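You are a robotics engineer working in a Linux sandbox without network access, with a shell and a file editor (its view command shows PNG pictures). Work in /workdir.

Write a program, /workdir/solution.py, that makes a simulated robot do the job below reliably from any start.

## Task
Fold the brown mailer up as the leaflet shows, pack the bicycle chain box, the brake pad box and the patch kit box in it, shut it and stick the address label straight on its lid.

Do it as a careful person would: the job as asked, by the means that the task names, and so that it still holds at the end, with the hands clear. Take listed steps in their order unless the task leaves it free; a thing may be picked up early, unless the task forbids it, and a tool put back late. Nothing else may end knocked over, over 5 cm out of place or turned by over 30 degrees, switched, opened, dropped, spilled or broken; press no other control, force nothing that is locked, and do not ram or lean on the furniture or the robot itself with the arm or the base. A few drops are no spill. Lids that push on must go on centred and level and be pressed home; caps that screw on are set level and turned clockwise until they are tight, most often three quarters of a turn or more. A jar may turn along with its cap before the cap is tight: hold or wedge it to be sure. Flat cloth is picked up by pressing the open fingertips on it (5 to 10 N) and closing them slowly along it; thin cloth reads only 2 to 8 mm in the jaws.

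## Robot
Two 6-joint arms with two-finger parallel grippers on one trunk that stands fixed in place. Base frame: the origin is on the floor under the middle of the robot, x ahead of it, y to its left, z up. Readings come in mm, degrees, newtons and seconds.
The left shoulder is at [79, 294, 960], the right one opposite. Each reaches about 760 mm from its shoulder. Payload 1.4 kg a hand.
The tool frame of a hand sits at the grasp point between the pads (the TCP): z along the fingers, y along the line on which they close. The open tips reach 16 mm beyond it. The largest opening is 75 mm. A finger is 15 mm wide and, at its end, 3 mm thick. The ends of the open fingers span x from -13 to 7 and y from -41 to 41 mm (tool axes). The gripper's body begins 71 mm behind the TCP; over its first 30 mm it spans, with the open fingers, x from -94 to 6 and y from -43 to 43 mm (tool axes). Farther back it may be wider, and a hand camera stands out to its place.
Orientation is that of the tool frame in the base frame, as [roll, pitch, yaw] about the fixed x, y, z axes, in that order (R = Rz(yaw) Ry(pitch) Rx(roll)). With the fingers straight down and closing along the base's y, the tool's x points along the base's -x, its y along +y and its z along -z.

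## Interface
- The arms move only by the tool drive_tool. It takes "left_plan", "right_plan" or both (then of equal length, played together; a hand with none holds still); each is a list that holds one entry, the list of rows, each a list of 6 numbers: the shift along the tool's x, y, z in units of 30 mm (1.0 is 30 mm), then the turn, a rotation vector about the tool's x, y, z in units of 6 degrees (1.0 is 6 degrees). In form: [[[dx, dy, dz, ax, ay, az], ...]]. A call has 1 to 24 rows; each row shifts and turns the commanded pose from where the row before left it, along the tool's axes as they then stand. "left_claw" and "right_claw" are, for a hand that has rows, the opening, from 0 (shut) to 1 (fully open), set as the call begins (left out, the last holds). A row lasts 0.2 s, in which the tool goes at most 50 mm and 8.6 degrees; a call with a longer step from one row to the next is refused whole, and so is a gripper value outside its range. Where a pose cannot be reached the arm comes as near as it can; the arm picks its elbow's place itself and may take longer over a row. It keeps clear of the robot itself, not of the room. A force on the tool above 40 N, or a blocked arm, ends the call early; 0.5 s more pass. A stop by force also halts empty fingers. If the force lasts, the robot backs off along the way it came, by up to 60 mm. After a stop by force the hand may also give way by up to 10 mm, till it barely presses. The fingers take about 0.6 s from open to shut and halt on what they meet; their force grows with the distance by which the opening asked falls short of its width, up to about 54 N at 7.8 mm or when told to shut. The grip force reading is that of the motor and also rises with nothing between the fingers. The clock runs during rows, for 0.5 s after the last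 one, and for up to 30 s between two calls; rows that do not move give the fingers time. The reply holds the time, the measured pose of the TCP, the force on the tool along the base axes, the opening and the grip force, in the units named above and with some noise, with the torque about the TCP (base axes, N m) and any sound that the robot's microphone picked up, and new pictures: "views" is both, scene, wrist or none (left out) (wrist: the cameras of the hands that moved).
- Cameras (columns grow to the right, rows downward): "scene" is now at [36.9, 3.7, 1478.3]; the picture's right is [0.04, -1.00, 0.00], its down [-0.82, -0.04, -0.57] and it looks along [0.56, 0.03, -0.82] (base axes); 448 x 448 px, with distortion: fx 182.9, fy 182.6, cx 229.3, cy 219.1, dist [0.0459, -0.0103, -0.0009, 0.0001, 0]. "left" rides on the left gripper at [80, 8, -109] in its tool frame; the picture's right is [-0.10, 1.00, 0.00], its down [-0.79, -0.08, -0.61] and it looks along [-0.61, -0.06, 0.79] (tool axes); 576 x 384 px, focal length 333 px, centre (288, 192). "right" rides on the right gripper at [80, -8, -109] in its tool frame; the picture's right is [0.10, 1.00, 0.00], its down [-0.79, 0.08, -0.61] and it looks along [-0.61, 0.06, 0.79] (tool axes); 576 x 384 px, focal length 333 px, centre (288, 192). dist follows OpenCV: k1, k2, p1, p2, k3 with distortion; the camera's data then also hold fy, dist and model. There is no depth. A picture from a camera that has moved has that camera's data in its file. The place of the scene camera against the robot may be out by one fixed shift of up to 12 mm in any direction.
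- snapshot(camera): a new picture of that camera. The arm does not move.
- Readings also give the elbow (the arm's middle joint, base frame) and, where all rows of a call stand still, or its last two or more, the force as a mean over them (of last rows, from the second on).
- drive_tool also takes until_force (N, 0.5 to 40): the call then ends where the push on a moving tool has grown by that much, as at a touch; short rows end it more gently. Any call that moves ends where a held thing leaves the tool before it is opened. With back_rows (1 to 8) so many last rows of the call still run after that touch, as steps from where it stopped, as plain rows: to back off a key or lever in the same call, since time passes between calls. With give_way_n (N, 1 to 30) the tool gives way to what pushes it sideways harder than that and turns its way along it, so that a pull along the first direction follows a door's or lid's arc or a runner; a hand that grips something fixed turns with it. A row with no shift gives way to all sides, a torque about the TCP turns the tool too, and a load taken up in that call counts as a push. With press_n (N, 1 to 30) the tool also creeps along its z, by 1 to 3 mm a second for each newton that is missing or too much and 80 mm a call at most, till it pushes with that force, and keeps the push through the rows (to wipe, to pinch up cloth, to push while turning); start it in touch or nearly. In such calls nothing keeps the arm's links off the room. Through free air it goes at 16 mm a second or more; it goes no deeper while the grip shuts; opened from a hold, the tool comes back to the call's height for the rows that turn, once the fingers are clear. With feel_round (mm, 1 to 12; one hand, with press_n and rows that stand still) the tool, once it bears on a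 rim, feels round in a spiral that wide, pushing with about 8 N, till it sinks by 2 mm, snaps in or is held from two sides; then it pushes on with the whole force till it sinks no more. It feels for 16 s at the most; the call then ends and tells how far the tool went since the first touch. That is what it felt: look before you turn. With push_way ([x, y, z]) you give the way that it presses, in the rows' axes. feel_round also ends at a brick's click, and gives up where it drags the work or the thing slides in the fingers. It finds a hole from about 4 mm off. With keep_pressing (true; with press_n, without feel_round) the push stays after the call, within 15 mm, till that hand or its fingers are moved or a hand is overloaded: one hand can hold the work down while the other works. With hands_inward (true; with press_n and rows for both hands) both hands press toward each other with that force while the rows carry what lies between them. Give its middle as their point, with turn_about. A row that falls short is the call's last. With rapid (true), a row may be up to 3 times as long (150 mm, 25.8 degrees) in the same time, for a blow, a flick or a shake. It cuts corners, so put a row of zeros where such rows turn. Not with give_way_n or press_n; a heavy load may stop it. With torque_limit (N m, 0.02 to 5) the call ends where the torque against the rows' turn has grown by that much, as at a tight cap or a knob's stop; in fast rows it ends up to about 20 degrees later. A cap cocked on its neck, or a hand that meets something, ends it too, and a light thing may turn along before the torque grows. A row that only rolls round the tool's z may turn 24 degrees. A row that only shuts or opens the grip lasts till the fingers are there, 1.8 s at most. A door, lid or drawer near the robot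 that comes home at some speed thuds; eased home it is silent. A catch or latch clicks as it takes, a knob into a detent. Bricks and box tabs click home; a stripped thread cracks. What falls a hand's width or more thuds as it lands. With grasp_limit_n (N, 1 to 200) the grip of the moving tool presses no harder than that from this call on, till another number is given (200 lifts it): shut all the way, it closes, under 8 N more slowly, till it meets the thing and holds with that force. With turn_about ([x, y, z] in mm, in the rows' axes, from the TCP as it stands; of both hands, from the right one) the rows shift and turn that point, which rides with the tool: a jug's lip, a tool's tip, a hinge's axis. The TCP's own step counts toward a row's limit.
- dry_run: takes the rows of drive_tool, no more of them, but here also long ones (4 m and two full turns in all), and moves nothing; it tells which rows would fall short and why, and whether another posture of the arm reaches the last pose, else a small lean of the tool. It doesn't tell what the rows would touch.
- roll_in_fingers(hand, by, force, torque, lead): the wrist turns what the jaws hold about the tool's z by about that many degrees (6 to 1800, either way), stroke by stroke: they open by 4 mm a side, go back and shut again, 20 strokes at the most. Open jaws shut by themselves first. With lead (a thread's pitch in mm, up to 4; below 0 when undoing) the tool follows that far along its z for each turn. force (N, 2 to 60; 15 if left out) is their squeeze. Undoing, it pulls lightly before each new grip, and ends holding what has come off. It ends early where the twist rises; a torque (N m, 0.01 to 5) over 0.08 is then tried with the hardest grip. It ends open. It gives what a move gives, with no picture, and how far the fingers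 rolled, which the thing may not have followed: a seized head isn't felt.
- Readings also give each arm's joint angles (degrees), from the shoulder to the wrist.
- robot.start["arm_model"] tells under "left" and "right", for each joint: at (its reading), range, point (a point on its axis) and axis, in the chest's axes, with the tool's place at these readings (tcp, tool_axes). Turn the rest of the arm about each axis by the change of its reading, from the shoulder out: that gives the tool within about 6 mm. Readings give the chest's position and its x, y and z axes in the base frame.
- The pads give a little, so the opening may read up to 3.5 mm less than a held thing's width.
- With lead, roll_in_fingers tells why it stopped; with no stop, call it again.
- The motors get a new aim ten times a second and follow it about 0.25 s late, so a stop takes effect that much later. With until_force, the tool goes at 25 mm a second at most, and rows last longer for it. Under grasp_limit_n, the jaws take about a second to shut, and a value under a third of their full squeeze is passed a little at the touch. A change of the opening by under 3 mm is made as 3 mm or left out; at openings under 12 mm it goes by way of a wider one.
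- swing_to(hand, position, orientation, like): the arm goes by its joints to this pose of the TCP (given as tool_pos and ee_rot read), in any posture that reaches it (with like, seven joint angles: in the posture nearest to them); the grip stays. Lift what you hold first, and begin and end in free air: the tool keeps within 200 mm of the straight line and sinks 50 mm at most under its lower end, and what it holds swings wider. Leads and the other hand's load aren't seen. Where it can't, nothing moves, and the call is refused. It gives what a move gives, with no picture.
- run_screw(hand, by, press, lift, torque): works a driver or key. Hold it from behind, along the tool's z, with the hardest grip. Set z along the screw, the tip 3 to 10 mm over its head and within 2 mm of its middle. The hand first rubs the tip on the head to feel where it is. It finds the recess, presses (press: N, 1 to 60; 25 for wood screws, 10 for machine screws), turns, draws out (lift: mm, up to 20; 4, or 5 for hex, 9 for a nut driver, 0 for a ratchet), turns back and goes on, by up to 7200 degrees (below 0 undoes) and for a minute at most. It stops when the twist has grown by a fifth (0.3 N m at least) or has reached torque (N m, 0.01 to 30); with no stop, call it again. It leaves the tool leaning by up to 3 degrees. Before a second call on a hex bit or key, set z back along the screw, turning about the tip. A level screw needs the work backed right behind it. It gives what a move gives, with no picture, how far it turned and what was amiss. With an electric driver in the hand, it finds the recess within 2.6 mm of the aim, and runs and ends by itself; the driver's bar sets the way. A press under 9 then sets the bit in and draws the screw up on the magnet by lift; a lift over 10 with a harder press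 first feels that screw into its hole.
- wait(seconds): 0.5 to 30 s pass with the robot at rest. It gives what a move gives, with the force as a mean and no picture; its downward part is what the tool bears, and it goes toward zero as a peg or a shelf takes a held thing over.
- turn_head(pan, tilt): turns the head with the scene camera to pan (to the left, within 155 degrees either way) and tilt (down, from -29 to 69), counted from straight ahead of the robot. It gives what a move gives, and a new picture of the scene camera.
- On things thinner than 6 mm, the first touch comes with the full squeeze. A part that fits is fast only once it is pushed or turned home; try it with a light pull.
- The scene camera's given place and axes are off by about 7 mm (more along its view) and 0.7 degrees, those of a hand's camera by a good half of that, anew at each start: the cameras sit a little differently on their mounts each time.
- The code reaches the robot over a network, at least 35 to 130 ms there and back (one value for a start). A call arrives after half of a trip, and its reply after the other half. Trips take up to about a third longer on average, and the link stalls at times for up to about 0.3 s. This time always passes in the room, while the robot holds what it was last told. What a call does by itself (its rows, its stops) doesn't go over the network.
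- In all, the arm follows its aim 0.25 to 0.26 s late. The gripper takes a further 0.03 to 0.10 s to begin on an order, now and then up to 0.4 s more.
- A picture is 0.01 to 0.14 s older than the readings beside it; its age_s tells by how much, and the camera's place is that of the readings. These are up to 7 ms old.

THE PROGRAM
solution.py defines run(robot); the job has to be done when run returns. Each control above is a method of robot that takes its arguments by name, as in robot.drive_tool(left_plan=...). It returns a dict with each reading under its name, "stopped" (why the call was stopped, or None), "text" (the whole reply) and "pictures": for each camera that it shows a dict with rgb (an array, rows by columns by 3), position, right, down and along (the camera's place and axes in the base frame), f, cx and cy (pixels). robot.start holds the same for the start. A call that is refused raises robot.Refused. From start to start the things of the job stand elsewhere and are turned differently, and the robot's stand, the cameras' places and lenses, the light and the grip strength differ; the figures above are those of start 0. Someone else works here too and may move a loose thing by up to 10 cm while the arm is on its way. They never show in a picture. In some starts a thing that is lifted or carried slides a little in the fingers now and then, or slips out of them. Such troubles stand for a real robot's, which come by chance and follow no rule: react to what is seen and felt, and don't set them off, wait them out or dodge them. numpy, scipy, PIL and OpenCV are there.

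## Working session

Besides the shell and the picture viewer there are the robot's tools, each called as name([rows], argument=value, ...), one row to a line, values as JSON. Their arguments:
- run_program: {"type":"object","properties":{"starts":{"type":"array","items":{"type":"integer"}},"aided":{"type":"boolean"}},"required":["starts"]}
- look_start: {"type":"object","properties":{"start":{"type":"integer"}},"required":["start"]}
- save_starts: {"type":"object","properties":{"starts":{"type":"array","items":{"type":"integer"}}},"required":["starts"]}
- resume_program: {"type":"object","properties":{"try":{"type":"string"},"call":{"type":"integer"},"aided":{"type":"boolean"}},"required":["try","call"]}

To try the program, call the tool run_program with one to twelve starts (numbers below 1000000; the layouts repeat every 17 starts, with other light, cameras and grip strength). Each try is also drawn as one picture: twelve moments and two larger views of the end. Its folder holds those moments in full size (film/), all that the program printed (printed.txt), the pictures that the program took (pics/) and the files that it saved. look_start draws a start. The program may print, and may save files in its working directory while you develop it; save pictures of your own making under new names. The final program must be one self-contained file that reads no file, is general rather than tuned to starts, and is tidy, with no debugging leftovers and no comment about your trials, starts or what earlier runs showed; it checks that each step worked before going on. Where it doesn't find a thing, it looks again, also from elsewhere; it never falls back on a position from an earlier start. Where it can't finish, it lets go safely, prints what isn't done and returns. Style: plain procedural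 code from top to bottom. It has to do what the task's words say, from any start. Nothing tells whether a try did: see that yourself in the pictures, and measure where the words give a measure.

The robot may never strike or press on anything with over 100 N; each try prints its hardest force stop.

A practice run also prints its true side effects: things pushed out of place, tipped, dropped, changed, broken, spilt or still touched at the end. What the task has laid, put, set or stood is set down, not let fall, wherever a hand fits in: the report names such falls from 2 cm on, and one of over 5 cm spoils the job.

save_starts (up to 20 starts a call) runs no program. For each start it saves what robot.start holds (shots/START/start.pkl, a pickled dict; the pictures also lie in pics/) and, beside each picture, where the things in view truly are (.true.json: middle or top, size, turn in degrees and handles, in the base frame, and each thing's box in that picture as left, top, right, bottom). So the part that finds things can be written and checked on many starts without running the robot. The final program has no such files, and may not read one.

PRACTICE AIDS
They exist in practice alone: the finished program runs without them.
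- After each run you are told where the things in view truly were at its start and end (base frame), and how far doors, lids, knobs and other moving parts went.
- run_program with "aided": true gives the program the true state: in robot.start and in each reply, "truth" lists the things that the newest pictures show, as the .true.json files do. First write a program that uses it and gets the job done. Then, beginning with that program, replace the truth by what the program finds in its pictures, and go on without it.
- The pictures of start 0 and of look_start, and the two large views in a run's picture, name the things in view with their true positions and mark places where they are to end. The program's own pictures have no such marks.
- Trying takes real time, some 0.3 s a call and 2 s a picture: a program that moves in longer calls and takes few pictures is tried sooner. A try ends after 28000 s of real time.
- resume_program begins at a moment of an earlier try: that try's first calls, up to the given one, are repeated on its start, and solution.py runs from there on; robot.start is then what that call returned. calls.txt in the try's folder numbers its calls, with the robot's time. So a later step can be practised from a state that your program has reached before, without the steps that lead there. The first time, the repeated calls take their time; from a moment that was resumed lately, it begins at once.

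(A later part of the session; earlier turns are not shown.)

```bash
cd /workdir; cat dev/core.py dev/skills.py
```

```text
TABLE = 750.; CARD = 3.
HANDS = ('left', 'right')
SIDE = {'left': 1, 'right': -1}
S = {}
def unit(v): v = np.asarray(v, float); return v/np.linalg.norm(v)
def rv(R): return Rot.from_matrix(R).as_rotvec()
def ex(w): return Rot.from_rotvec(w).as_matrix()
def P(*a): print(*a, file=S['out'], flush=True)
def begin(robot):
    S.update(robot=robot, read=robot.start, cal={h: np.zeros(15) for h in HANDS}, views=[], tips={h: [] for h in HANDS}, out=open('out.txt', 'w'))
    S['cmd'] = {h: read_pose(h) for h in HANDS}
def read_pose(h): return np.array(S['read'][h+'_tool_pos'], float), mat(S['read'][h+'_ee_rot'])
def shifted(h, p, R, off):
    q = ik(h, p, R)
    if q is None: q = q6(S['read'], h); p0, R0 = fk(h, q); p1, R1 = fk(h, q+off); return p+p1-p0, R1@R0.T@R
    return fk(h, q+off)
def pose(h):
    q = q6(S['read'], h); p0, R0 = fk(h, q); p1, R1 = fk(h, q+S['cal'][h][:6]); p, R = read_pose(h)
    return p+p1-p0+S['cal'][h][12:], R1@R0.T@R
def to_cmd(h, p, R): return shifted(h, p-S['cal'][h][12:], R, -S['cal'][h][:6])
def aim(h): p, R = shifted(h, *S['cmd'][h], S['cal'][h][:6]); return p+S['cal'][h][12:], R
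def camera(h, p, R, cal):
    return R@MOUNT[h][1]@ex(np.radians(cal[9:12])), p+R@(MOUNT[h][0]+cal[6:9])
def note(r):
    if 'time' in r: S['read'] = r
    return r
def swing(h, p, R):
    pc, Rc = to_cmd(h, np.array(p, float), R)
    r = note(S['robot'].swing_to(hand=h, position=pc.tolist(), orientation=eul(Rc)))
    S['cmd'][h] = read_pose(h) if r['stopped'] else (pc, Rc)
    if r['stopped']: P('STOP', r['stopped'])
    return r
def between(a, b, t): return a[0]+(b[0]-a[0])*t, a[1]@ex(rv(a[1].T@b[1])*t)
def drive(cmds, claw=None, **kw):
    """cmds: hand -> list of commanded poses, one a row"""
    n = max(len(c) for c in cmds.values()); last = {k: kw.pop(k) for k in ('views',) if k in kw}
    for i in range(0, n, 24):
        args = dict(kw); ends = {}
        for h, c in cmds.items():
            c = (c+[c[-1]]*n)[i:min(n, i+24)]; rows = []; p, R = S['cmd'][h]
            for p1, R1 in c:
                rows.append(np.r_[R.T@(p1-p)/30, np.degrees(rv(R.T@R1))/6].tolist()); p, R = p1, R1
            args[h+'_plan'] = [rows]; ends[h] = (p, R)
            if claw and h in claw and i == 0: args[h+'_claw'] = float(np.clip(claw[h]/75, 0, 1))
        if i+24 >= n: args.update(last)
        r = note(S['robot'].drive_tool(**args)); S['cmd'].update(ends); sound(r)
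        if 'short' in r['text']: P('SHORT', [l[-60:] for l in r['text'].split('\n') if 'short' in l])
        if r['stopped']:
            P('STOP', r['stopped'][:70])
            for h in cmds: S['cmd'][h] = read_pose(h)
            break
    return r
def go(paths, step=25., turn=7., claw=None, rest=0, **kw):
    """paths: hand -> list of true poses; hands pass their waypoints together"""
    n = max(len(w) for w in paths.values()); out = {h: [] for h in paths}; cur = {h: aim(h) for h in paths}
    for i in range(n):
        nxt = {h: (np.array(w[min(i, len(w)-1)][0], float), w[min(i, len(w)-1)][1]) for h, w in paths.items()}
        k = int(np.ceil(max(max(np.linalg.norm(nxt[h][0]-cur[h][0])/step, np.degrees(np.linalg.norm(rv(cur[h][1].T@nxt[h][1])))/turn, 1e-6) for h in paths)))
        for h in paths: out[h] += [to_cmd(h, *between(cur[h], nxt[h], (j+1)/k)) for j in range(k)]
        cur = nxt
    for h in paths: out[h] += [out[h][-1]]*rest
    return drive(out, claw, **kw)
def grip(claw, rows=2, **kw): return drive({h: [S['cmd'][h]]*rows for h in claw}, claw, **kw)
def settle(goals, tol=0.8, tries=3):
    for _ in range(tries):
        todo = {}
        for h, (p, R) in goals.items():
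            pm, Rm = pose(h); pa, Ra = aim(h)
            if np.linalg.norm(p-pm) > tol: todo[h] = [(pa+(p-pm), R@Rm.T@Ra)]
        if not todo: break
        go(todo)
def photo(h): 
    r = S['robot'].snapshot(camera=h); S['truth'] = r.get('truth')
    S.setdefault('known', {}).update({''.join(w[0] for w in t['name'].split()[2:]): t['now'] for t in S['truth'] or [] if 'now' in t and t['name'].startswith('brown')})
    return r['pictures'][h]
def box_frame(b=None):
    b = S['box'] if b is None else b
    return rz(b[2]), np.array([b[0], b[1], TABLE+CARD])
def W(x, y, z=0.):
    Rm, tm = box_frame(); return Rm@np.array([x, y, z-CARD], float)+tm
def survey(h, pic=None):
    pic = photo(h) if pic is None else pic; t = find_tips(pic, h, S['read'][h+'_width'])
    if t is not None: S['tips'][h].append((S['read'][h+'_width'], t, pic))
    R, c = camera(h, *pose(h), S['cal'][h]); Rm, tm = box_frame(); f = fit_flat(pic, R, c, Rm, tm)
    if f is None or len(f[2]) < 60: P('no fit'); return False
    q = q6(S['read'], h); p0, R0 = fk(h, q); p, Rr = read_pose(h)
    T = np.eye(6); T[3:, 3:] = Rm.T
    cov = T@f[7]@T.T+np.diag([np.radians(.15)**2]*3+[.6**2]*3)
    S['views'].append(dict(h=h, q=q, dp=p-p0, dR=R0.T@Rr, R=Rm.T@f[0], c=Rm.T@(f[1]-tm), white=np.linalg.inv(np.linalg.cholesky(cov)), lay=S['lay']))
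    P('view', h, len(f[2]), np.round(np.median(abs(f[2])), 2), t is not None)
    return True
def calibrate():
    lays = sorted({v['lay'] for v in S['views']}); S['lays'][S['lay']] = S['box']
    sig = np.array([.5, .5, .5, 2.5, 2.5, 2.5, 3, 3, 3, .35, .35, .35, 5, 5, 4])
    def res(x):
        cal = {'left': x[:15], 'right': x[15:30]}; out = [x[:30]/np.tile(sig, 2)]
        for v in S['views']:
            h = v['h']; i = 30+3*lays.index(v['lay']); Rm, tm = box_frame(x[i:i+3])
            p, R = fk(h, v['q']+cal[h][:6]); Rc, c = camera(h, p+v['dp']+cal[h][12:], R@v['dR'], cal[h])
            out.append(v['white']@np.r_[rv(v['R'].T@Rm.T@Rc), Rm.T@(c-tm)-v['c']])
        for h in HANDS:
            Rc, c = camera(h, np.zeros(3), np.eye(3), cal[h])
            for w, t, pic in S['tips'][h]: out.append((project(pic, Rc, c, tip_points(w))-t).ravel()/.6)
        return np.concatenate(out)
    s = least_squares(res, np.concatenate([S['cal']['left'], S['cal']['right']]+[S['lays'][k] for k in lays]), loss='soft_l1', f_scale=2)
    S['cal'] = {'left': s.x[:15], 'right': s.x[15:30]}
    for i, k in enumerate(lays): S['lays'][k] = s.x[30+3*i:33+3*i]
    S['box'] = S['lays'][S['lay']]
    P('cal', s.x[:15], s.x[15:30], S['box'], 'rms', np.round(np.sqrt(np.mean(s.fun**2)), 2))
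def hand_R(z, y):
    z = unit(z); y = unit(np.array(y, float)-z*(np.array(y, float)@z)); return np.array([np.cross(y, z), y, z]).T
def view_pose(h, target, yaw, pitch, roll, dist):
    s = SIDE[h]; R = rz(-s*yaw)@ry(-pitch)@rx(s*roll)@DOWN
    return np.array(target)-R@unit([-0.42, 0, 0.9])*dist-R@MOUNT[h][0], R
PARK = {'left': (np.array([230., 300, 960]), rz(-30)@DOWN), 'right': (np.array([230., -300, 960]), rz(30)@DOWN)}
def survey_all():
    for h in HANDS:
        for k, (yaw, pitch, roll, dist) in enumerate([(0, 5, 0, 350), (75, 5, 0, 330), (10, 15, -30, 330), (45, 25, 15, 320)]):
            for extra in (0, 5, 10, 15, 20, 25):
                p, R = view_pose(h, W(0, 15), yaw, pitch+extra, roll, dist)
                if margin(h, p, R) > 5: break
            p[2] = max(p[2], 860)
            swing(h, p, R); grip({h: 75 if k in (0, 3) else 0}, 3); survey(h)
        calibrate(); swing(h, *PARK[h])
def truth(names=None, cam='scene'):
    r = S['robot'].snapshot(camera=cam); T = r.get('truth') or []
    return ' '.join('%s=%s' % (''.join(w[0] for w in t['name'].split()[2:]), round(t['now'])) if 'now' in t else 'BOX%s %s t%s' % (t['centre'], t['yaw'], t['tilt']) for t in T if t['name'].startswith('brown mailer') and 'centre' in t)
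def restore(robot, path):
    begin(robot); S.update(pickle.load(open(path, 'rb'))); S['read'] = robot.start
def keep(name):
    pickle.dump({k: v for k, v in S.items() if k not in ('robot', 'out')}, open(name+'.pkl', 'wb')); P('KEEP', name, S.get('base', 0)+len(S['robot'].log)-1)
def M(p): Rm, tm = box_frame(); return Rm.T@(np.array(p)-tm)+[0, 0, CARD]
def BR(): return rz(S['box'][2])
def TIP(w=0, s=0): return np.array([0., s*(w/2+1.7), 16.])
def place(pt, R, tip=TIP()): return W(*pt)-R@tip, R
def where(h, tip=TIP()): p, R = pose(h); return M(p+R@tip)
def HR(h, yaw=0, pitch=0, roll=0):
    """yaw 0: body toward the lid, jaws across; yaw>0 body turns to the far side; pitch>0 fingers lean to the body's side; roll>0 fingers lean to the far side"""
    s = SIDE[h]; return BR()@rz(90-s*yaw)@ry(-pitch)@rx(-s*roll)@DOWN
def put(h, pt, R, tip=TIP()): return place((-SIDE[h]*pt[0], pt[1], pt[2]), R, tip)
def got(h, tip=TIP()): return where(h, tip)*[-SIDE[h], 1, 1]
def other(h): return 'right' if h == 'left' else 'left'
def capsules(h, p, R):
    q = ik(h, p, R)
    if q is None: return None
    _, _, J, _ = fk(h, q, True); T = lambda *v: p+R@np.array(v, float)
    return [(J[1], J[2], 45), (J[2], J[3], 42), (J[3], J[4], 42), (J[4], T(-44, 0, -110), 36), (T(-78, 26, -86), T(-8, 26, -86), 20), (T(-78, -26, -86), T(-8, -26, -86), 20),
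            (T(0, 0, 5), T(-25, 0, -60), 10), (T(-20, 0, -112), T(80, 0, -112), 16)]
def beads(caps):
    t = np.linspace(0, 1, 9)[:, None]
    return np.vstack([a+(b-a)*t for a, b, r in caps]), np.repeat([r for a, b, r in caps], 9)
def gap(A, B):
    a, ra = beads(capsules('left', *A)); b, rb = beads(capsules('right', *B))
    return (np.linalg.norm(a[:, None]-b, axis=2)-ra[:, None]-rb).min()
STIFF = np.array([80, 80, 80, 10.5, 10.5, 10.5]); STICK = np.array([.2, .3, .2, .3, .3, .3])
def pushing(h, pR, F, tip=TIP()):
    """the aim that makes the tip, resting at this pose, push with F"""
    p, R = pR; q = ik(h, p, R); _, _, J, A = fk(h, q, True)
    dq = np.degrees(np.einsum('ij,ij->i', A, np.cross((p+R@tip-J)/1000, F))/STIFF)
    return fk(h, q+dq+STICK*np.tanh(dq/.2))
def angles(T, only=None):
    d = {''.join(w[0] for w in t['name'].split()[2:]): round(t['now']) for t in T or [] if t['name'].startswith('brown mailer') and 'now' in t}
    b = [t for t in T or [] if t['name'] == 'brown mailer']
    return ' '.join('%s=%d' % (k, v) for k, v in sorted(d.items()) if (abs(v) > 3 if only is None else k in only))+(' B%s %d t%d' % (np.array(b[0]['centre']).astype(int), b[0]['yaw'], b[0]['tilt']) if b else '')
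def seen(h, tip):
    pic = photo(h); p, R = pose(h); Rc, c = camera(h, p, R, S['cal'][h]); f = fit_flat(pic, Rc, c, *box_frame())
    if f is None: return None
    Rt = f[0]@(R.T@Rc).T; return M(f[1]-Rt@(R.T@(c-p))+Rt@tip)*[-SIDE[h], 1, 1]
def hold(h, pt, o, force=20., up=50):
    R = HR(h, *o); hp = put(h, pt, R)
    go({h: [put(h, (pt[0], pt[1], pt[2]+up), R)]}, claw={h: 0})
    go({h: [put(h, (pt[0], pt[1], pt[2]+8), R), hp, pushing(h, hp, [0, 0, -force])]}, step=8, rest=1); S['held', h] = (pt, R)
def unhold(h, up=50):
    pt, R = S['held', h]; go({h: [put(h, pt, R), put(h, (pt[0], pt[1], pt[2]+up), R)]}, step=12)
def retruth(cam):
    photo(cam); b = [t for t in S['truth'] if t['name'] == 'brown mailer']
    if b: S['box'] = np.array([b[0]['centre'][0], b[0]['centre'][1], b[0]['yaw']])+S['gauge']
    P('box', S['box'], angles(S['truth']))
def MIR(h): return np.diag([-SIDE[h], 1., 1])
def hand(h, z, x):
    """orientation from the fingers' direction and the camera's side, in the hand's mirrored mailer frame"""
    z = unit(BR()@MIR(h)@np.array(z, float)); x = BR()@MIR(h)@np.array(x, float); x = unit(x-z*(x@z))
    return np.array([x, np.cross(z, x), z]).T
def vec(h, v): return BR()@MIR(h)@np.array(v, float)
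def finger(h, R, w, side): return TIP(w, np.sign(R[:, 1]@vec(h, side)))
def force(h): return MIR(h)@BR().T@-np.array(S['read'][h+'_wrist_force'])
def C(a): return math.cos(math.radians(a))
def Sn(a): return math.sin(math.radians(a))
def again(robot, run, call):
    begin(robot); S.update(pickle.loads(pickle.load(open('/workdir/runs/%s/states.pkl' % run, 'rb'))[call])); S['base'] = call
    if 'time' in robot.start: S['read'] = robot.start
def mark(name): P('MARK', name, S.get('base', 0)+len(S['robot'].log)-1)
def true(key):
    return S['known'][key]
def lag(h):
    """how far the joints trail their command, degrees"""
    return ik(h, *S['cmd'][h])-ik(h, *read_pose(h))
def led(h, pR, d):
    q = ik(h, *pR)
    if q is None: raise RuntimeError('out of reach %s %s' % (h, M(pR[0])))
    return fk(h, q+d)
def track(h, poses, gain=1., most=(4, 6, 5, 16, 14, 8), limit=16., **kw):
    """follows the poses one by one, leading the command by the lag that the load causes"""
    for pR in poses:
        k = gain*min(1, limit/(np.linalg.norm(S['read'][h+'_wrist_force'])+1e-9))
        r = go({h: [led(h, pR, np.clip(lag(h)*k, -np.array(most), most))]}, **kw)
        if r['stopped']: break
    return r
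def relax(h):
    """takes the command back to where the hand is, so that it does not jump when it lets go"""
    go({h: [pose(h)]}, step=10, rest=1)
def setup(robot):
    begin(robot); m = [t for t in robot.start['truth'] if t['name'] == 'brown mailer'][0]; b = np.array([m['centre'][0], m['centre'][1], m['yaw']])
    S['box'] = b.copy(); S['lay'] = 0; S['lays'] = {}
    for h in HANDS: swing(h, *PARK[h])
    survey_all(); S['gauge'] = S['box']-b; mark('cal')
def tbox(cam):
    photo(cam); b = [t for t in S['truth'] if t['name'] == 'brown mailer'][0]; return np.array([b['centre'][0], b['centre'][1], b['yaw']])
def leaning(h, yaw, out=0., near=0.):
    """fingers down with the hand's camera toward the robot (yaw 0) or outward (yaw 90), then the hand leans outward and toward the robot"""
    T = ex(np.radians([near, out, 0])); return hand(h, T@[0, 0, -1.], T@[Sn(yaw), -C(yaw), 0])
def full(name):
    T = {}
    for c in ('scene', 'left', 'right'): photo(c); T.update({t['name']: t for t in S['truth']})
    P('FULL', name, angles(list(T.values())))
U_, Y_, Z_ = np.eye(3)
def st(h, n, t=TIP(), pic=True):
    if pic: photo(h)
    P(n, got(h, t), force(h), angles(S['truth']) if pic else '')
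def press(h, pt, R, f, tip=TIP(), up=45):
    go({h: [put(h, np.add(pt, [0, 0, up]), R, tip)]})
    hp = put(h, pt, R, tip)
    go({h: [put(h, np.add(pt, [0, 0, 8]), R, tip), hp, pushing(h, hp, [0, 0, -f], tip)]}, step=8, rest=1); S['held', h] = (pt, R, tip)
def lift(h, up=50):
    pt, R, tip = S['held', h]; go({h: [put(h, pt, R, tip), put(h, np.add(pt, [0, 0, up]), R, tip)]}, step=12)
def drag(h, goal, f=8.):
    start = S['box'].copy(); pt = (0, 0, 3)
    ori = lambda: hand(h, -Z_, (.5, -1, 0))
    swing(h, *put(h, (0, 0, 50), ori())); grip({h: 75}); press(h, pt, ori(), f)
    n = int(max(np.linalg.norm(goal[:2]-start[:2])/15, abs(goal[2]-start[2])/4))+1; lead = np.zeros(3)
    for s in list(np.linspace(0, 1, n+1)[1:])+[1, 1]:
        S['box'] = start+(goal-start)*s; p, R = put(h, pt, ori())
        go({h: [pushing(h, (p+lead, R), [0, 0, -f])]})
        e = p-pose(h)[0]; lead[:2] += .8*e[:2]
    st(h, 'dragged'); S['held', h] = (pt, ori(), TIP()); lift(h)
def wall_hand(h, d, lam): return hand(h, -(C(lam)*d+Sn(lam)*U_), C(lam)*U_-Sn(lam)*d)
def front_dir(a): return np.array([0, -C(a), Sn(a)])
def back_dir(a): return np.array([0, C(a), Sn(a)])
FRONT = np.array([0, -49.2, 1.5]); BACK = np.array([0, 49.2, 1.5])
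def catch(h, at, out, pivot, length, top, back, n=8., side=0., R=None):
    """lifts a flat edge by friction; out: away from the crease"""
    at = np.array(at, float); out = np.array(out, float)
    if R is None: R = hand(h, -out*Sn(6.5)-Z_*C(6.5), np.cross(Z_, out) if out[1] else -Y_); t = finger(h, R, 50, out)
    else: t = finger(h, R, 50, out)+[5, 0, 0]
    way = lambda a: out*C(a)+Z_*Sn(a)
    arc = lambda a, r: put(h, pivot+way(a)*r, R, t)
    push = lambda a, r, n, up: pushing(h, arc(a, r), vec(h, -n*way(a)+up*way(a+90)+side*n*np.cross(Z_, out)), t)
    def radius(): g = got(h, t)-pivot; return np.hypot(g@out, g[2])
    swing(h, *put(h, pivot+out*(length+9)+Z_*50, R, t))
    go({h: [put(h, pivot+out*(length+9)+Z_*30, R, t)]}, claw={h: 50})
    go({h: [put(h, pivot+out*(length+9)+Z_*6, R, t), push(0, length+9, 0, -2)]}, step=8, rest=1)
    go({h: [push(0, length+2, 1, -2), push(0, length+2, .6*n, -2)]}, step=6, rest=1)
    go({h: [push(0, radius(), n, -2)]}, step=6, rest=1)
    for a in np.arange(top % 8, top+1, 8.): go({h: [push(a, radius(), n, 1.5 if a > 8 else .7)]}, step=5)
    st(h, 'top', t); S['robot'].wait(seconds=2)
    r = radius()
    go({h: [push(top+(back-top)*s, r, n*(1-s), 1.5*(1-s)) for s in (.25, .5, .75, 1)]+[arc(back, r+22)]}, step=6); st(h, 'out', t)
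WALLS = {'fw': (FRONT, front_dir), 'bw': (BACK, back_dir)}
def wall_angle(h, key):
    n = MIR(h)@BR().T@pose(h)[1][:, 1]; return math.degrees(math.atan2(n[1]*(1 if key == 'fw' else -1), n[2])) % 180
def on_wall(h, key, u, r, lam, a):
    piv, way = WALLS[key]; e = np.interp(a, [120, 160], [0, -25]); out = C(e)*U_+Sn(e)*way(a+90); d = way(a)
    return put(h, piv+85*U_+(u-85)*out+r*d, hand(h, -(C(lam)*d+Sn(lam)*out), C(lam)*out-Sn(lam)*d))
def turn_wall(h, key, u, r, lam, a0, a1, goal=None, f=4., then=None):
    at_ = lambda a, f: pushing(h, on_wall(h, key, u, r, lam, a), [0, 0, -f])
    start = S['box'].copy(); goal = start if goal is None else np.array(goal, float); path = []
    for s in np.linspace(0, 1, 11): S['box'] = start+(goal-start)*min(1, 1.6*s); path.append(at_(a0+(a1-a0)*s, f*s*s))
    go({h: path}, turn=5, rest=1); a = a1
    for _ in range(3):
        e = a1-wall_angle(h, key)
        if abs(e) < 1.5: break
        a += e; go({h: [at_(a, f)]}, rest=1)
    st(h, 'top cmd %.0f hand %.1f' % (a, wall_angle(h, key))); S['robot'].wait(seconds=3); rest = .585*a1
    if a1 > 100: full('top')
    then = goal if then is None else np.array(then, float); path = []
    for s in np.linspace(0, 1, 8): S['box'] = goal+(then-goal)*np.clip(2*s-1, 0, 1); path.append(at_(a+(rest+2-a)*min(1, 1.3*s), 0))
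    go({h: path}, rest=1); relax(h); st(h, 'back hand %.1f' % wall_angle(h, key))
    grip({h: 30}, 3); p, R = aim(h); go({h: [(p-70*R[:, 2], R)]}); st(h, 'free')
```

```bash
cd /workdir; cat dev/steps.py
```

```text
EDGE = np.array([5, 0, 16.])
def park(h): swing(h, *PARK[h])
def look(h): retruth(h)
def shove(h, poses, tip=TIP(), tol=1.2, tries=5, goal=None, **kw):
    """pushes through the poses and goes on until the last one is reached"""
    if poses: track(h, poses, **kw)
    else: poses = [goal]
    for _ in range(tries):
        p, R = pose(h)
        if np.linalg.norm(p+R@tip-poses[-1][0]-poses[-1][1]@tip) < tol: break
        track(h, poses[-1:], rest=1, **kw)
def ease(h, poses, **kw):
    """goes back through the poses while the lead fades"""
    d = lag(h); n = len(poses); go({h: [led(h, pR, d*(1-(i+1)/n)) for i, pR in enumerate(poses)]}, **kw)
def upright(h, p):
    r = np.r_[p[:2]-[60, 300*SIDE[h]], 0]; lean = np.clip((np.linalg.norm(r)-430)/4.5, 0, 35)
    return ex(np.radians(lean)*unit(np.cross(r, Z_)))@DOWN
def slide(goal, pts, f=8., lean=None):
    start = S['box'].copy(); goal = np.array(goal, float)
    def spot(h, s): Rm, tm = box_frame(start+(goal-start)*s*1.15); return Rm@[*pts[h], 0]+tm
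    S['box'] = (start+goal)/2; R = {h: leaning(h, *lean) if lean else upright(h, spot(h, .5)) for h in HANDS}; at_ = lambda h, p: (p-R[h]@TIP(), R[h])
    for h in HANDS: swing(h, *at_(h, spot(h, 0)+75*Z_))
    grip({h: 0 for h in HANDS})
    go({h: [at_(h, spot(h, 0)+8*Z_), at_(h, spot(h, 0)), pushing(h, at_(h, spot(h, 0)), -f*Z_)] for h in HANDS}, step=10, rest=1)
    way = {h: spot(h, 1)-spot(h, 0) for h in HANDS}; n = int(max(np.linalg.norm(w) for w in way.values())/10)+2
    def drag_(h, s, k): v = spot(h, s+.02)-spot(h, s-.02); return pushing(h, at_(h, spot(h, s)), k*.55*f*unit(v+1e-6)*min(1, np.linalg.norm(way[h])/10)-f*Z_)
    go({h: [drag_(h, s, 1) for s in np.linspace(0, 1, n)]+[drag_(h, 1, 1), drag_(h, 1, 0), at_(h, spot(h, 1)), at_(h, spot(h, 1)+75*Z_)] for h in HANDS}, step=10)
    S['box'] = goal
def tip_up():
    R = hand('left', (-Sn(52)*C(15), -Sn(52)*Sn(15), -C(52)), U_)
    swing('left', *put('left', (28, 96, 60), R, EDGE)); grip({'left': 0}); press('left', (28, 96, 3), R, 22, EDGE)
    catch('right', (62, -104), -Y_, np.array([62, 49.2, 0]), 153, 46, 24, 7.5, -.2)
def stand(b):
    h = 'right'; u, r, lam = 55, 28, 35
    def carry(a, d=None):
        d = front_dir(np.interp(a, [20, 55, 90, 112], [45, 66, 92, 112]) if d is None else d)
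        return put(h, BACK+u*U_+98.4*front_dir(a)+r*d, wall_hand(h, d, lam))
    R = wall_hand(h, front_dir(48), lam); p = put(h, BACK+u*U_+(98.4+r)*front_dir(b), R)[0]
    go({h: [(p-70*R[:, 2], R)]}, claw={h: 40}); go({h: [(p-30*R[:, 2], R), (p, R)]}, step=12); settle({h: (p, R)}); grip({h: 0}, 5)
    track(h, [carry(a) for a in (22, 34, 46, 58, 70, 80, 90, 98, 105, 105)]); st(h, 'up'); S['robot'].wait(seconds=3)
    ease(h, [carry(a) for a in (95, 80, 66)], step=12); st(h, 'back')
    pt, R, tip = S['held', 'left']; lift('left', 20); go({'left': [put('left', (110, 96, 80), R, tip)]}); park('left')
    go({h: [carry(a, 70) for a in (50, 35, 20, 10, 5)]}, step=12); S['box'] = np.array([385, 35, -67.])
    go({h: [carry(5, 70), carry(0, 70)]}, step=8, turn=3, rest=1); st(h, 'down')
    turn_wall(h, 'fw', u, r, lam, 70, 85); look(h); park(h)
def back_wall(b):
    h = 'left'; a = max(b, 52); u, r, lam = 97, 42, 57
    p, R = on_wall(h, 'bw', u, r, lam, a); p = p+vec(h, 80*(back_dir(b)-back_dir(a)))*[1, 1, .3]
    swing(h, p-50*R[:, 2], R); grip({h: 40}); settle({h: (p-50*R[:, 2], R)}); st(h, 'pre'); track(h, [(p-25*R[:, 2], R), (p, R)]); st(h, 'in'); grip({h: 0}, 5); st(h, 'shut'); mark('backpinch')
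    back_over(a)
def hold_flap(h, f=22):
    R = HR(h, -30, 0, 38); swing(h, *put(h, (135, 12, 90), R)); grip({h: 0}); press(h, (114, 12, 3), R, f, up=25)
def leave_flap(h):
    pt, R, tip = S['held', h]; lift(h, 15); go({h: [put(h, (150, 12, 90), R)]}); park(h)
def front_wall(b, top=151):
    h = 'right'; hold_flap('left', 29); R = wall_hand(h, front_dir(45), 25); u = -45
    at_ = lambda a, r=46: put(h, FRONT+u*U_+r*front_dir(a)-4.5*front_dir(a+90), R)
    a0 = min(b-18, 70); p = at_(a0)[0]
    swing(h, p-50*R[:, 2], R); grip({h: 0}); go({h: [(p, R)]}, step=12)
    shove(h, [at_(a) for a in np.linspace(a0, top, 9)[1:]]); st(h, 'top'); S['robot'].wait(seconds=3)
    ease(h, [at_(a) for a in np.linspace(top, 85, 6)[1:]], step=10); p = at_(70)[0]; go({h: [(p, R), (p-50*R[:, 2], R)]}); st(h, 'free')
    leave_flap('left'); look(h); park(h)
EAR_HAND = {'bw': [(0, 0, 55, 0), (60, 0, 55, 0), (100, -20, 50, 15), (135, -32, 48, 30)],
            'fw': [(0, -45, 42, 26), (70, -30, 48, 22), (145, -30, 50, 20)]}
def nose(R, d):
    """the part of the shut fingertip that is foremost along d"""
    v = R.T@d; return np.array([7*np.tanh(3*v[0]), 3*np.tanh(3*v[1]), 16.])
def ear_lean(key, th): T = np.array(EAR_HAND[key]); return [np.interp(th, T[:, 0], T[:, i]) for i in (1, 2, 3)]
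def ear_pose(h, key, a, th, s=35, r=15):
    piv, way = WALLS[key]; n = way(a+90); m = Sn(th)*U_-C(th)*n; R = leaning(h, *ear_lean(key, th))
    return put(h, piv+85*U_+r*way(a)+s*(C(th)*U_+Sn(th)*n)+1.5*m, R, nose(R, vec(h, -m)))
def ear(h, key, a, top=146):
    at_ = lambda th: ear_pose(h, key, a, th)
    p, R = at_(-36); swing(h, p-55*R[:, 2], R); grip({h: 0}); go({h: [(p, R)]}, step=12)
    go({h: [at_(th) for th in np.linspace(-12, top-15, 9)]}, step=5); shove(h, [at_(top)], tol=2); st(h, 'top'); S['robot'].wait(seconds=2)
    ease(h, [at_(th) for th in np.linspace(top, 75, 4)[1:]], step=10); p, R = at_(60); go({h: [(p, R), (p-55*R[:, 2], R)]}); st(h, 'free')
def back_over(a, top=152):
    turn_wall('left', 'bw', 97, 42, 57, a, top, (408, 70, -66), 7, (416, 92, -96)); look('left'); park('left')
def side_hand(h, out, near=37): return hand(h, (-Sn(out)*C(near), Sn(near), -C(out)*C(near)), (-Sn(out)*Sn(near), -C(near), -C(out)*Sn(near)))
def side_catch(h, n=6., y=-18):
    R = side_hand(h, 6.5, 32); t = finger(h, R, 50, U_)+[5, 0, 0]; pivot = np.array([147, y, 0.]); way = lambda a: U_*C(a)+Z_*Sn(a)
    arc = lambda a, r: put(h, pivot+way(a)*r, R, t)
    push = lambda a, r, F: pushing(h, arc(a, r), vec(h, F), t)
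    def polar(): g = got(h, t)-pivot; return math.degrees(math.atan2(g[2], g[0])), np.hypot(g[0], g[2])
    swing(h, *put(h, pivot+U_*67+Z_*45, R, t)); grip({h: 50})
    go({h: [put(h, pivot+U_*67+Z_*6, R, t), push(0, 67, -2*Z_)]}, step=8, rest=1)
    go({h: [push(0, 59, -U_-2*Z_), push(0, 59, -.6*n*U_-2*Z_)]}, step=6, rest=1)
    go({h: [push(0, polar()[1], -n*U_-2*Z_)]}, step=6, rest=1)
    for _ in range(10):
        a, r = polar(); P('   %.0f %.0f' % (a, r), force(h))
        if a > 30: break
        go({h: [push(max(a, 0)+(9 if a < 5 else 13 if a < 20 else 10), r, -n*way(a+3)+(.7+a/22)*way(a+90))]}, step=5)
    st(h, 'top', t); S['robot'].wait(seconds=1.5)
    go({h: [push(a-8, r, -.7*n*way(a-8)), push(a-16, r, -.4*n*way(a-16)), arc(a-22, r), arc(a-26, r+20), put(h, (235, y, 60), R, t)]}, step=7); st(h, 'out', t)
def ray(a): return np.array([C(a), 0, Sn(a)])
def wedge(t1, psi, s, r=38.):
    """where the outer and the inner fingertip touch the double wall"""
    A = np.array([88.4, 0, 1.5])
    return A+r*ray(t1)+3.2*ray(t1-90), A+55.2*ray(t1)+6.7*ray(t1+psi/2)+s*ray(t1+psi)+3.2*ray(t1+psi-90)
def roll_pose(h, t1, psi, s):
    O, I = wedge(t1, psi, s); O[2] = min(O[2], I[2]); d = I-O
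    out = math.degrees(math.atan2(d[2], -d[0])); w = np.linalg.norm(d)-3.4; R = side_hand(h, out, 40)
    return put(h, O+3*Y_, R, finger(h, R, w, U_)), w
def hold_floor(h, f=22):
    R = leaning(h, 90, 35, 7); swing(h, *put(h, (70, -10, 105), R)); grip({h: 0}); press(h, (21, -3, 3), R, f)
def sweep(h):
    def at_(u, z, out, w=0): R = side_hand(h, out, 30); return put(h, (u, -3, z), R, finger(h, R, w, -U_))
    arc = lambda r, a, out: at_(88.4+r*C(a), 1.5+r*Sn(a), out); tip = lambda: finger(h, pose(h)[1], S['read'][h+'_width'], -U_)
    go({h: [at_(225, 45, 50)]}, claw={h: 0}); go({h: [at_(216, 8, 50), at_(197, 8, 50)]}, step=10, rest=1)
    go({h: [arc(*x) for x in ((104, 14, 50), (98, 28, 50), (86, 44, 46), (76, 60, 38), (72, 76, 28))]}, step=7, rest=1); settle({h: arc(72, 82, 25)}); st(h, 'raised', tip())
    for u, z, w in ((86, 72, 0), (78, 70, 0), (71, 68, 14), (64, 66, 28), (56, 63, 36)):
        track(h, [at_(u, z, 25, w)]*2, claw={h: w}, limit=11); st(h, 'push %d %d' % (u, z), tip())
def under(h, r, a, out, w): R = side_hand(h, out); return put(h, np.array([88.4, 0, 1.5])+r*ray(a), R, finger(h, R, w, U_))
def side_up(h):
    at_ = lambda r, a, out, w=75: under(h, r, a, out, w); lead = lambda r, a, out, f: pushing(h, at_(r, a, out), vec(h, f*ray(a+90)), finger(h, at_(r, a, out)[1], 75, U_))
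    tip = lambda: finger(h, pose(h)[1], S['read'][h+'_width'], U_)
    p, R = at_(72, 3, 50); swing(h, p-75*R[:, 2], R); grip({h: 75}); go({h: [(p, R)]}, step=12, rest=1); st(h, 'low', tip())
    shove(h, [at_(60, 3, 50), at_(51, 4, 50)], tol=2, tries=2, limit=8); st(h, 'under', tip())
    for x in ((49, 14, 50), (49, 26, 52), (48, 42, 54), (48, 58, 56)): track(h, [at_(*x)], step=7, limit=10); st(h, 'raise', tip())
    shove(h, [at_(48, 72, 58), at_(48, 83, 58)], tol=2, tries=2, limit=8); st(h, 'raised', tip())
    track(h, [at_(43, 84, 54, 62)], claw={h: 62}, rest=1, limit=8); st(h, 'over', tip())
def roll(h, stages):
    for t1, psi, s in stages:
        pR, w = roll_pose(h, t1, psi, s); r = track(h, [pR], claw={h: w}, rest=1, limit=9)
        if r['stopped']: track(h, [pR], claw={h: w}, rest=1, limit=9)
        st(h, 'roll %d' % psi, finger(h, pR[1], S['read'][h+'_width'], U_))
ROLL = ((89, 78, 36), (89, 95, 35), (89, 112, 35), (89, 126, 36), (89, 138, 39), (89, 149, 42), (90, 158, 42))
def lock(h):
    p, R = roll_pose(h, 90, 178, 41)[0]
    for _ in range(3):
        go({h: [(p, R)]}, claw={h: 0}, rest=6, grasp_limit_n=200); w = S['read'][h+'_width']; st(h, 'squeeze %.1f' % w)
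        if w > 9.6: grip({h: w+3}, 3); continue
        for dz in (4, 8, 10): go({h: [(p-dz*Z_, R)]}, claw={h: 0}, rest=3, grasp_limit_n=8)
        break
    mark('squeezed'); relax(h); grip({h: 22}, 3, grasp_limit_n=200); st(h, 'open'); p, R = aim(h); go({h: [(p-60*R[:, 2], R)]}); st(h, 'free')
def sound(r):
    for l in r['text'].split('\n'):
        if 'sound' in l.lower() or 'click' in l or 'hear' in l: P('SOUND', l[:100])
WORK = np.array([418., 88, -90])
def square_up(goal=WORK):
    d = S['box']-goal
    if np.hypot(*d[:2]) > 12 or abs(d[2]) > 4:
        slide(goal, {'left': (-125, 0), 'right': (125, 0)}, lean=(90, 15, 0)); park('left'); park('right'); look('scene')
def hold_ears(h, th, f=18.):
    R = leaning(h, 90, 15, 1); u = 85+27*C(th); at_ = lambda u, z, f: pushing(h, put(h, (u, 0, z), R), [0, 0, -f])
    pt, R0, tip = S['held', h]; lift(h, 65); go({h: [put(h, (u+10, -5, 90), R)]}); go({h: [at_(u, 70, 0)]}, claw={h: 66}, rest=1); settle({h: at_(u, 66, 0)})
    go({h: [at_(u, 55, 0), at_(u-2, 54, f)]}, step=7, rest=1); st(h, 'on')
    for w, z, du in ((58, 53, 5), (51, 51, 8), (46, 50, 10)): go({h: [at_(u-du, z, f)]}, claw={h: w}, rest=1)
    st(h, 'drawn %.1f' % S['read'][h+'_width']); S['held', h] = ((u, 0, 50), R, TIP())
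def seat(hs, f=20.):
    at_ = lambda h, z, f: pushing(h, put(h, (84, 0, z), leaning(h, 90, 0, 10), TIP()), [0, 0, -f])
    for h in hs: swing(h, *at_(h, 95, 0))
    go({h: [at_(h, 68, 0)] for h in hs}, claw={h: 0 for h in hs}, rest=1); settle({h: at_(h, 66, 0) for h in hs})
    go({h: [at_(h, 60, 0), at_(h, 58, f/2), at_(h, 58, f)] for h in hs}, step=6, rest=3)
    for h in hs: st(h, 'seat')
    go({h: [at_(h, 60, 0), at_(h, 100, 0)] for h in hs}, step=10)
ITEMS = {'chain': ('left', 95, 45, 20), 'brake': ('left', 70, 42, 18), 'patch': ('right', 75, 38, 20)}
def item(name):
    photo('scene'); t = [t for t in S['truth'] if name in t['name'] and 'box' in t['name']][0]; P(name, t['centre'], t['yaw'], t['tilt']); return np.array([*t['centre'][:2], t['yaw']])
def travel(h, *poses, **kw):
    """straight lines where the arm can follow them, else by the joints"""
    for b in poses:
        a = aim(h)
        if min(margin(h, *between(a, b, t)) for t in np.linspace(.1, .9, 9)) > 1: go({h: [b]}, step=45, turn=8, **kw)
        else: swing(h, *b)
def over(h, b, leans, z=9):
    """the hand over a box, jaws across it; None if out of reach"""
    options = [(np.array([b[0], b[1], TABLE+z])-R@TIP(), R) for lean in leans for R in (rz(b[2]+k)@ry(-lean)@DOWN for k in (0, 180))]
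    room = lambda pR: min(reach(h, *pR), reach(h, pR[0]+60*Z_, pR[1]), 12)
    options = [pR for pR in options if room(pR) > 4 and (pR[0]-166*pR[1][:, 2])[1]*SIDE[h] < max(470, b[1]*SIDE[h]+25)]
    return max(options, key=room) if options else None
def reach(h, p, R):
    q = ik(h, p, R); return -99 if q is None else min(margin(h, p, R), (q[2]-14)/2)
def pick(h, p, R):
    travel(h, (p+100*Z_, R)); go({h: [(p+25*Z_, R)]}, claw={h: 75}); settle({h: (p+25*Z_, R)}); go({h: [(p+aim(h)[0]-pose(h)[0], R)]}, step=10, rest=1)
    grip({h: 0}, 6, grasp_limit_n=14); P('picked', S['read'][h+'_width'], pose(h)[0]-p); go({h: [(p+100*Z_, R)]})
def set_down(h, p, R, w):
    travel(h, (p+100*Z_, R)); go({h: [(p+20*Z_, R)]}); settle({h: (p+20*Z_, R)}); go({h: [(p+(aim(h)[0]-pose(h)[0])*[1, 1, .5]-2*Z_, R)]}, step=8, rest=1)
    relax(h); grip({h: 75}, 3); go({h: [(p+100*Z_, R)]})
def pull(h, b, H):
    d = unit([80-b[0], 300*SIDE[h]-b[1], 0]); a = math.degrees(math.atan2(-d[1], -d[0])); R = rz(a)@ry(-28)@DOWN; axis = np.array([C(b[2]), Sn(b[2]), 0])
    p = np.array([b[0], b[1], TABLE+H])-R@EDGE
    travel(h, (p+60*Z_, R)); go({h: [(p+12*Z_, R)]}, claw={h: 0}); settle({h: (p+12*Z_, R)})
    go({h: [(p, R), pushing(h, (p, R), -6*Z_)]+[pushing(h, (p+s*d, R), 3.5*d-6*Z_) for s in (10, 100)]+[pushing(h, (p+100*d, R), -6*Z_), (p+100*d, R), (p+100*d+60*Z_, R)]}, step=8)
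def fetch(name, leans, spot):
    h, L, w, H = ITEMS[name]
    for _ in range(4):
        b = item(name); pR = over(h, b, leans)
        if pR: pick(h, *pR); return
        pR = over(h, b, (0, 10, 20, 30))
        if pR is None: pull(h, b, H); continue
        pick(h, *pR); lean = math.degrees(math.acos(-pR[1][2, 2])); set_down(h, *over(h, spot, [lean]), w)
def stow(name, pt, R, back):
    h, L, w, H = ITEMS[name]; at_ = lambda dy, z, du=0: put(h, (pt[0]+du, pt[1]+dy, z), R)
    travel(h, at_(-90, 130, 140), at_(-70, 110)); go({h: [at_(-back, 80)]}); settle({h: at_(-back, 80)}); e = aim(h)[0]-pose(h)[0]; st(h, 'above')
    go({h: [(at_(-back*s, pt[2]+(80-pt[2])*s)[0]+e*[1, 1, max(s, .3)], R) for s in (.5, 0)]}, step=8, rest=1); st(h, 'down')
    relax(h); grip({h: w+7}, 3); p, R = aim(h); go({h: [(p-25*R[:, 2], R), at_(-back-10, 100)]}, step=12); st(h, 'left it'); travel(h, at_(-90, 130), PARK[h]); item(name)
def pack():
    fetch('chain', (12, 6, 18), (500, 380, 0)); stow('chain', (0, 12, 18), leaning('left', 90, 12, 15), 10); mark('chain'); look('scene')
    fetch('brake', (40, 44), (500, 340, 0)); stow('brake', (27, 4, 32), leaning('left', 0, 0, 40), 6); mark('brake'); look('scene')
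    fetch('patch', (40, 44), (420, -300, 0)); stow('patch', (27, 4, 32), leaning('right', 0, 0, 40), 6); mark('patch')
WING = np.array([(0, 0, 55, 9), (60, 0, 55, 7), (100, -20, 52, 15), (135, -32, 45, 32), (165, -40, 32, 48)])
def wing_pose(h, th, s=36):
    R = leaning(h, *[np.interp(th, WING[:, 0], WING[:, i]) for i in (1, 2, 3)]); m = np.array([Sn(th), C(th), 0])
    return put(h, np.array([77+s*C(th), 50-4*C(th)-s*Sn(th), 100])+1.5*m, R, nose(R, vec(h, -m)))
def hold_wall(h, f=14):
    R = side_hand(h, 0, 42); at_ = lambda z: put(h, (85, -14+(36-z)*.5, z), R)
    travel(h, put(h, (170, -90, 130), R), at_(85)); go({h: [at_(70)]}, claw={h: 34}); settle({h: at_(70)}); go({h: [at_(38)]}, step=10, rest=1); grip({h: 0}, 5, grasp_limit_n=30)
    go({h: [pushing(h, pose(h), -f*Z_)]}, step=8, rest=1); st(h, 'holds %.1f' % S['read'][h+'_width'])
def leave_wall(h):
    relax(h); grip({h: 30}, 3); p, R = aim(h); travel(h, (p-60*R[:, 2], R), put(h, (170, -90, 130), R), PARK[h])
def wing(h, top=160):
    at_ = lambda th: wing_pose(h, th); p, R = at_(-30)
    travel(h, put(h, (180, -30, 130), R), (p-50*R[:, 2], R)); go({h: [(p, R)]}, claw={h: 0}, step=12); settle({h: (p, R)})
    for th in np.linspace(-5, top, 12):
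        track(h, [at_(th)], step=6, limit=10); shove(h, [], tol=4, tries=2, goal=at_(th), limit=10); st(h, 'wing %d' % th)
    shove(h, [at_(top)], tol=2); st(h, 'top'); S['robot'].wait(seconds=2)
    ease(h, [at_(th) for th in np.linspace(top, 85, 4)[1:]], step=10); p, R = at_(65); go({h: [(p, R), (p-55*R[:, 2], R)]}); st(h, 'free'); travel(h, put(h, (180, -60, 130), R))
CREASE = np.array([0, 49.2, 56.3])
def tuck_pose(h, u, lid, th, t=9, out=45):
    """pinching the tuck flap t mm from its crease"""
    way = lambda a: np.array([0, -Sn(a), C(a)]); d = way(lid+th)
    return put(h, CREASE+u*U_+95*way(lid)+t*d, hand(h, -(C(out)*d+Sn(out)*U_), U_))
def tuck_bend(h, top=86):
    at_ = lambda th: tuck_pose(h, 28, 0, th); p, R = at_(0); up = p-70*R[:, 2]
    travel(h, (up+vec(h, (60, -90, 0)), R), (up, R)); grip({h: 50}); settle({h: (up, R)}); go({h: [(p, R)]}, step=12); settle({h: (p, R)}); grip({h: 0}, 5, grasp_limit_n=25); st(h, 'pinch %.1f' % S['read'][h+'_width'])
    track(h, [at_(th) for th in np.linspace(0, top, 8)[1:]], turn=6, limit=6); shove(h, [at_(top)], tol=2, tries=2, limit=6); st(h, 'bent'); S['robot'].wait(seconds=2)
    ease(h, [at_(th) for th in (top-15, .56*top)], turn=6, rest=1); relax(h); grip({h: 30}, 3); p, R = aim(h); go({h: [(p-65*R[:, 2], R)]}); st(h, 'free')
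def hold_top(h, f=22):
    """from pinching the side wall to pressing on its top"""
    relax(h); u = got(h)[0]; st(h, 'wall'); grip({h: 24}, 3); p, R = aim(h); go({h: [(p-42*R[:, 2], R)]})
    R = side_hand(h, 24, 20); tip = finger(h, R, 2.6, U_)+[6, 0, 0]; at_ = lambda z: put(h, (u, -8, z), R, tip)
    go({h: [at_(72), at_(64)]}, claw={h: 0}, rest=1); settle({h: at_(63)}); st(h, 'over', tip); p = at_(58)[0]+(aim(h)[0]-pose(h)[0])*[1, 1, 0]
    go({h: [pushing(h, (p, R), -3*Z_, tip)]}, step=3, rest=2); st(h, 'touch', tip)
    go({h: [pushing(h, pose(h), -f*Z_, tip)]}, step=6, rest=2); S['held', h] = ((u+2, -8, 60), R, tip); st(h, 'on top', tip)
def ridge(h, lid, th, s, t, near=None, w=None, u=12, out=38):
    """the rear fingertip on the lid, s mm from the tuck's crease, the front one on the tuck, t mm from it"""
    way = lambda a: np.array([0, -Sn(a), C(a)]); c = CREASE+u*U_+95*way(lid)
    back = c-s*way(lid)+3.2*way(lid-90); d = c+t*way(lid+th)+3.2*way(lid+th-90)-back
    if near is None: near = math.degrees(math.atan2(-d[2], -d[1])); w = np.linalg.norm(d)-3.4
    up = way(near); R = hand(h, -(C(out)*up+Sn(out)*U_), U_)
    return put(h, back, R, finger(h, R, w, way(near-90))+[5, 0, 0]), w
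def mould(h, a, b, tol=2.5, **kw):
    """goes from one pose and opening to the next, hand and jaws in step"""
    n = int(abs(b[1]-a[1])/9)+1
    for t in np.arange(1, n+1)/n: track(h, [between(a[0], b[0], t)], claw={h: a[1]+(b[1]-a[1])*t}, step=7, **kw)
    shove(h, [], tol=tol, tries=2, goal=b[0], **kw)
def shut(h):
    tip = lambda: finger(h, pose(h)[1], S['read'][h+'_width'], Y_)+[5, 0, 0]
    (p, R), w = ridge(h, -8, 0, 12, 0, -10, 75); travel(h, (p+vec(h, (70, -40, 50)), R), (p+vec(h, (35, 0, 42)), R)); grip({h: 75}); go({h: [(p, R)]}, step=12); settle({h: (p, R)}); st(h, 'behind', tip()); last = ((p, R), 75)
    for a in ((2, 0, 11, 0, -12, 75), (12, 0, 10, 0, -14, 75), (22, 0, 9, 0, -16, 75), (32, 0, 8, 0, -18, 75), (34, 0, 8, 0, -18, 46),
              (38, 64, 9, 38), (43, 80, 13, 37), (48, 95, 18, 36), (53, 107, 24, 34), (57, 114, 28, 33), (62, 113, 30, 31), (67, 108, 30, 27),
              (72, 0, 28, 0, 16, 70), (80, 0, 24, 0, 16, 72), (88, 0, 22, 0, 16, 72)):
        pR, w = ridge(h, *a); mould(h, last, (pR, w), limit=9); last = (pR, w); st(h, 'shut %d %d' % a[:2], tip())
    mark('down'); pR, w = ridge(h, 90, 0, 22, 0, 16, 72); go({h: [pushing(h, pR, -15*Z_)]}, step=5, rest=8); st(h, 'home', tip())
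    go({h: [pR, (pR[0]+10*Z_, pR[1])]}, step=4, rest=2); st(h, 'eased', tip()); go({h: [(pR[0]+70*Z_, pR[1])]}, step=8); st(h, 'off', tip())
def label_pose(b, z, beta, ahead=0., x=0.):
    """jaws above and below the label's near edge"""
    Rl = rz(b[2]); d = Rl@[0, C(beta), -Sn(beta)]; R = np.array([Rl[:, 0], np.cross(d, Rl[:, 0]), d]).T
    return np.array([b[0], b[1], z])+Rl@[x, -17+ahead, 0]-R@TIP(), R
def tl(name='', cam='scene'):
    photo(cam); P(name, [(t['centre'], t['yaw'], t['tilt']) for t in S['truth'] if t['name'] == 'address label'], [t['centre'] for t in S['truth'] if t['name'] == 'brown mailer'])
def take_label(b, beta=30):
    h = 'right'; at_ = lambda ahead, dz=0: label_pose(b, 826+dz, beta, ahead)
    travel(h, at_(-50, 70)); go({h: [at_(-35)]}, claw={h: 34}); settle({h: at_(-35)}); tl('pre', h); e = aim(h)[0]-pose(h)[0]
    go({h: [(at_(0)[0]+e, at_(0)[1])]}, step=10, rest=1); settle({h: at_(0)}); tl('in', h); grip({h: 0}, 6, grasp_limit_n=20); tl('shut %.1f' % S['read'][h+'_width'], h)
    for a, dz in ((-10, 3), (-25, 8), (-45, 20), (-50, 60)): go({h: [at_(a, dz)]}, step=6, rest=1); tl('pull %s' % force(h), h)
def tip_at(h): p, R = pose(h); return p+R@TIP()
def peel():
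    """rocks the label from side to side until it comes off"""
    h = 'right'; t0 = tip_at(h); R = pose(h)[1]; axis = unit(np.cross(Z_, R[:, 0]))
    for a in (10, -10, 14, -14, 18, -18, 22, -22):
        R1 = ex(axis*np.radians(a))@R; go({h: [pushing(h, (t0-R1@TIP(), R1), 3*Z_)]}, step=5, turn=4, rest=2, claw={h: 0}, grasp_limit_n=200)
        short = np.degrees(rv(R1@pose(h)[1].T)@axis); P('rock', a, round(short, 1), tip_at(h)-t0)
        if short*np.sign(a) < 2: break
    go({h: [(t0-R@TIP()+25*Z_, R), (t0-R@TIP()+60*Z_, R)]}, step=10)
def lay_pose(a, beta, L=46., back=0.):
    c = W(20, 1.5); return label_pose((c[0], c[1], S['box'][2]), TABLE+56+L*Sn(a), beta, 47-L*C(a)-back)
def lay():
    h = 'right'; p, R = lay_pose(31, 25); travel(h, (p+55*Z_, R)); go({h: [(p+10*Z_, R)]}); settle({h: (p+10*Z_, R)}); tl('over', h); e = aim(h)[0]-pose(h)[0]
    for a, beta in ((31, 25), (24, 24), (16, 23), (9, 22), (5, 22)):
        p, R = lay_pose(a, beta); go({h: [(p+e*[1, 1, .6], R)]}, step=4, rest=1); tl('lay %d %s %s' % (a, got(h), force(h)), h)
```

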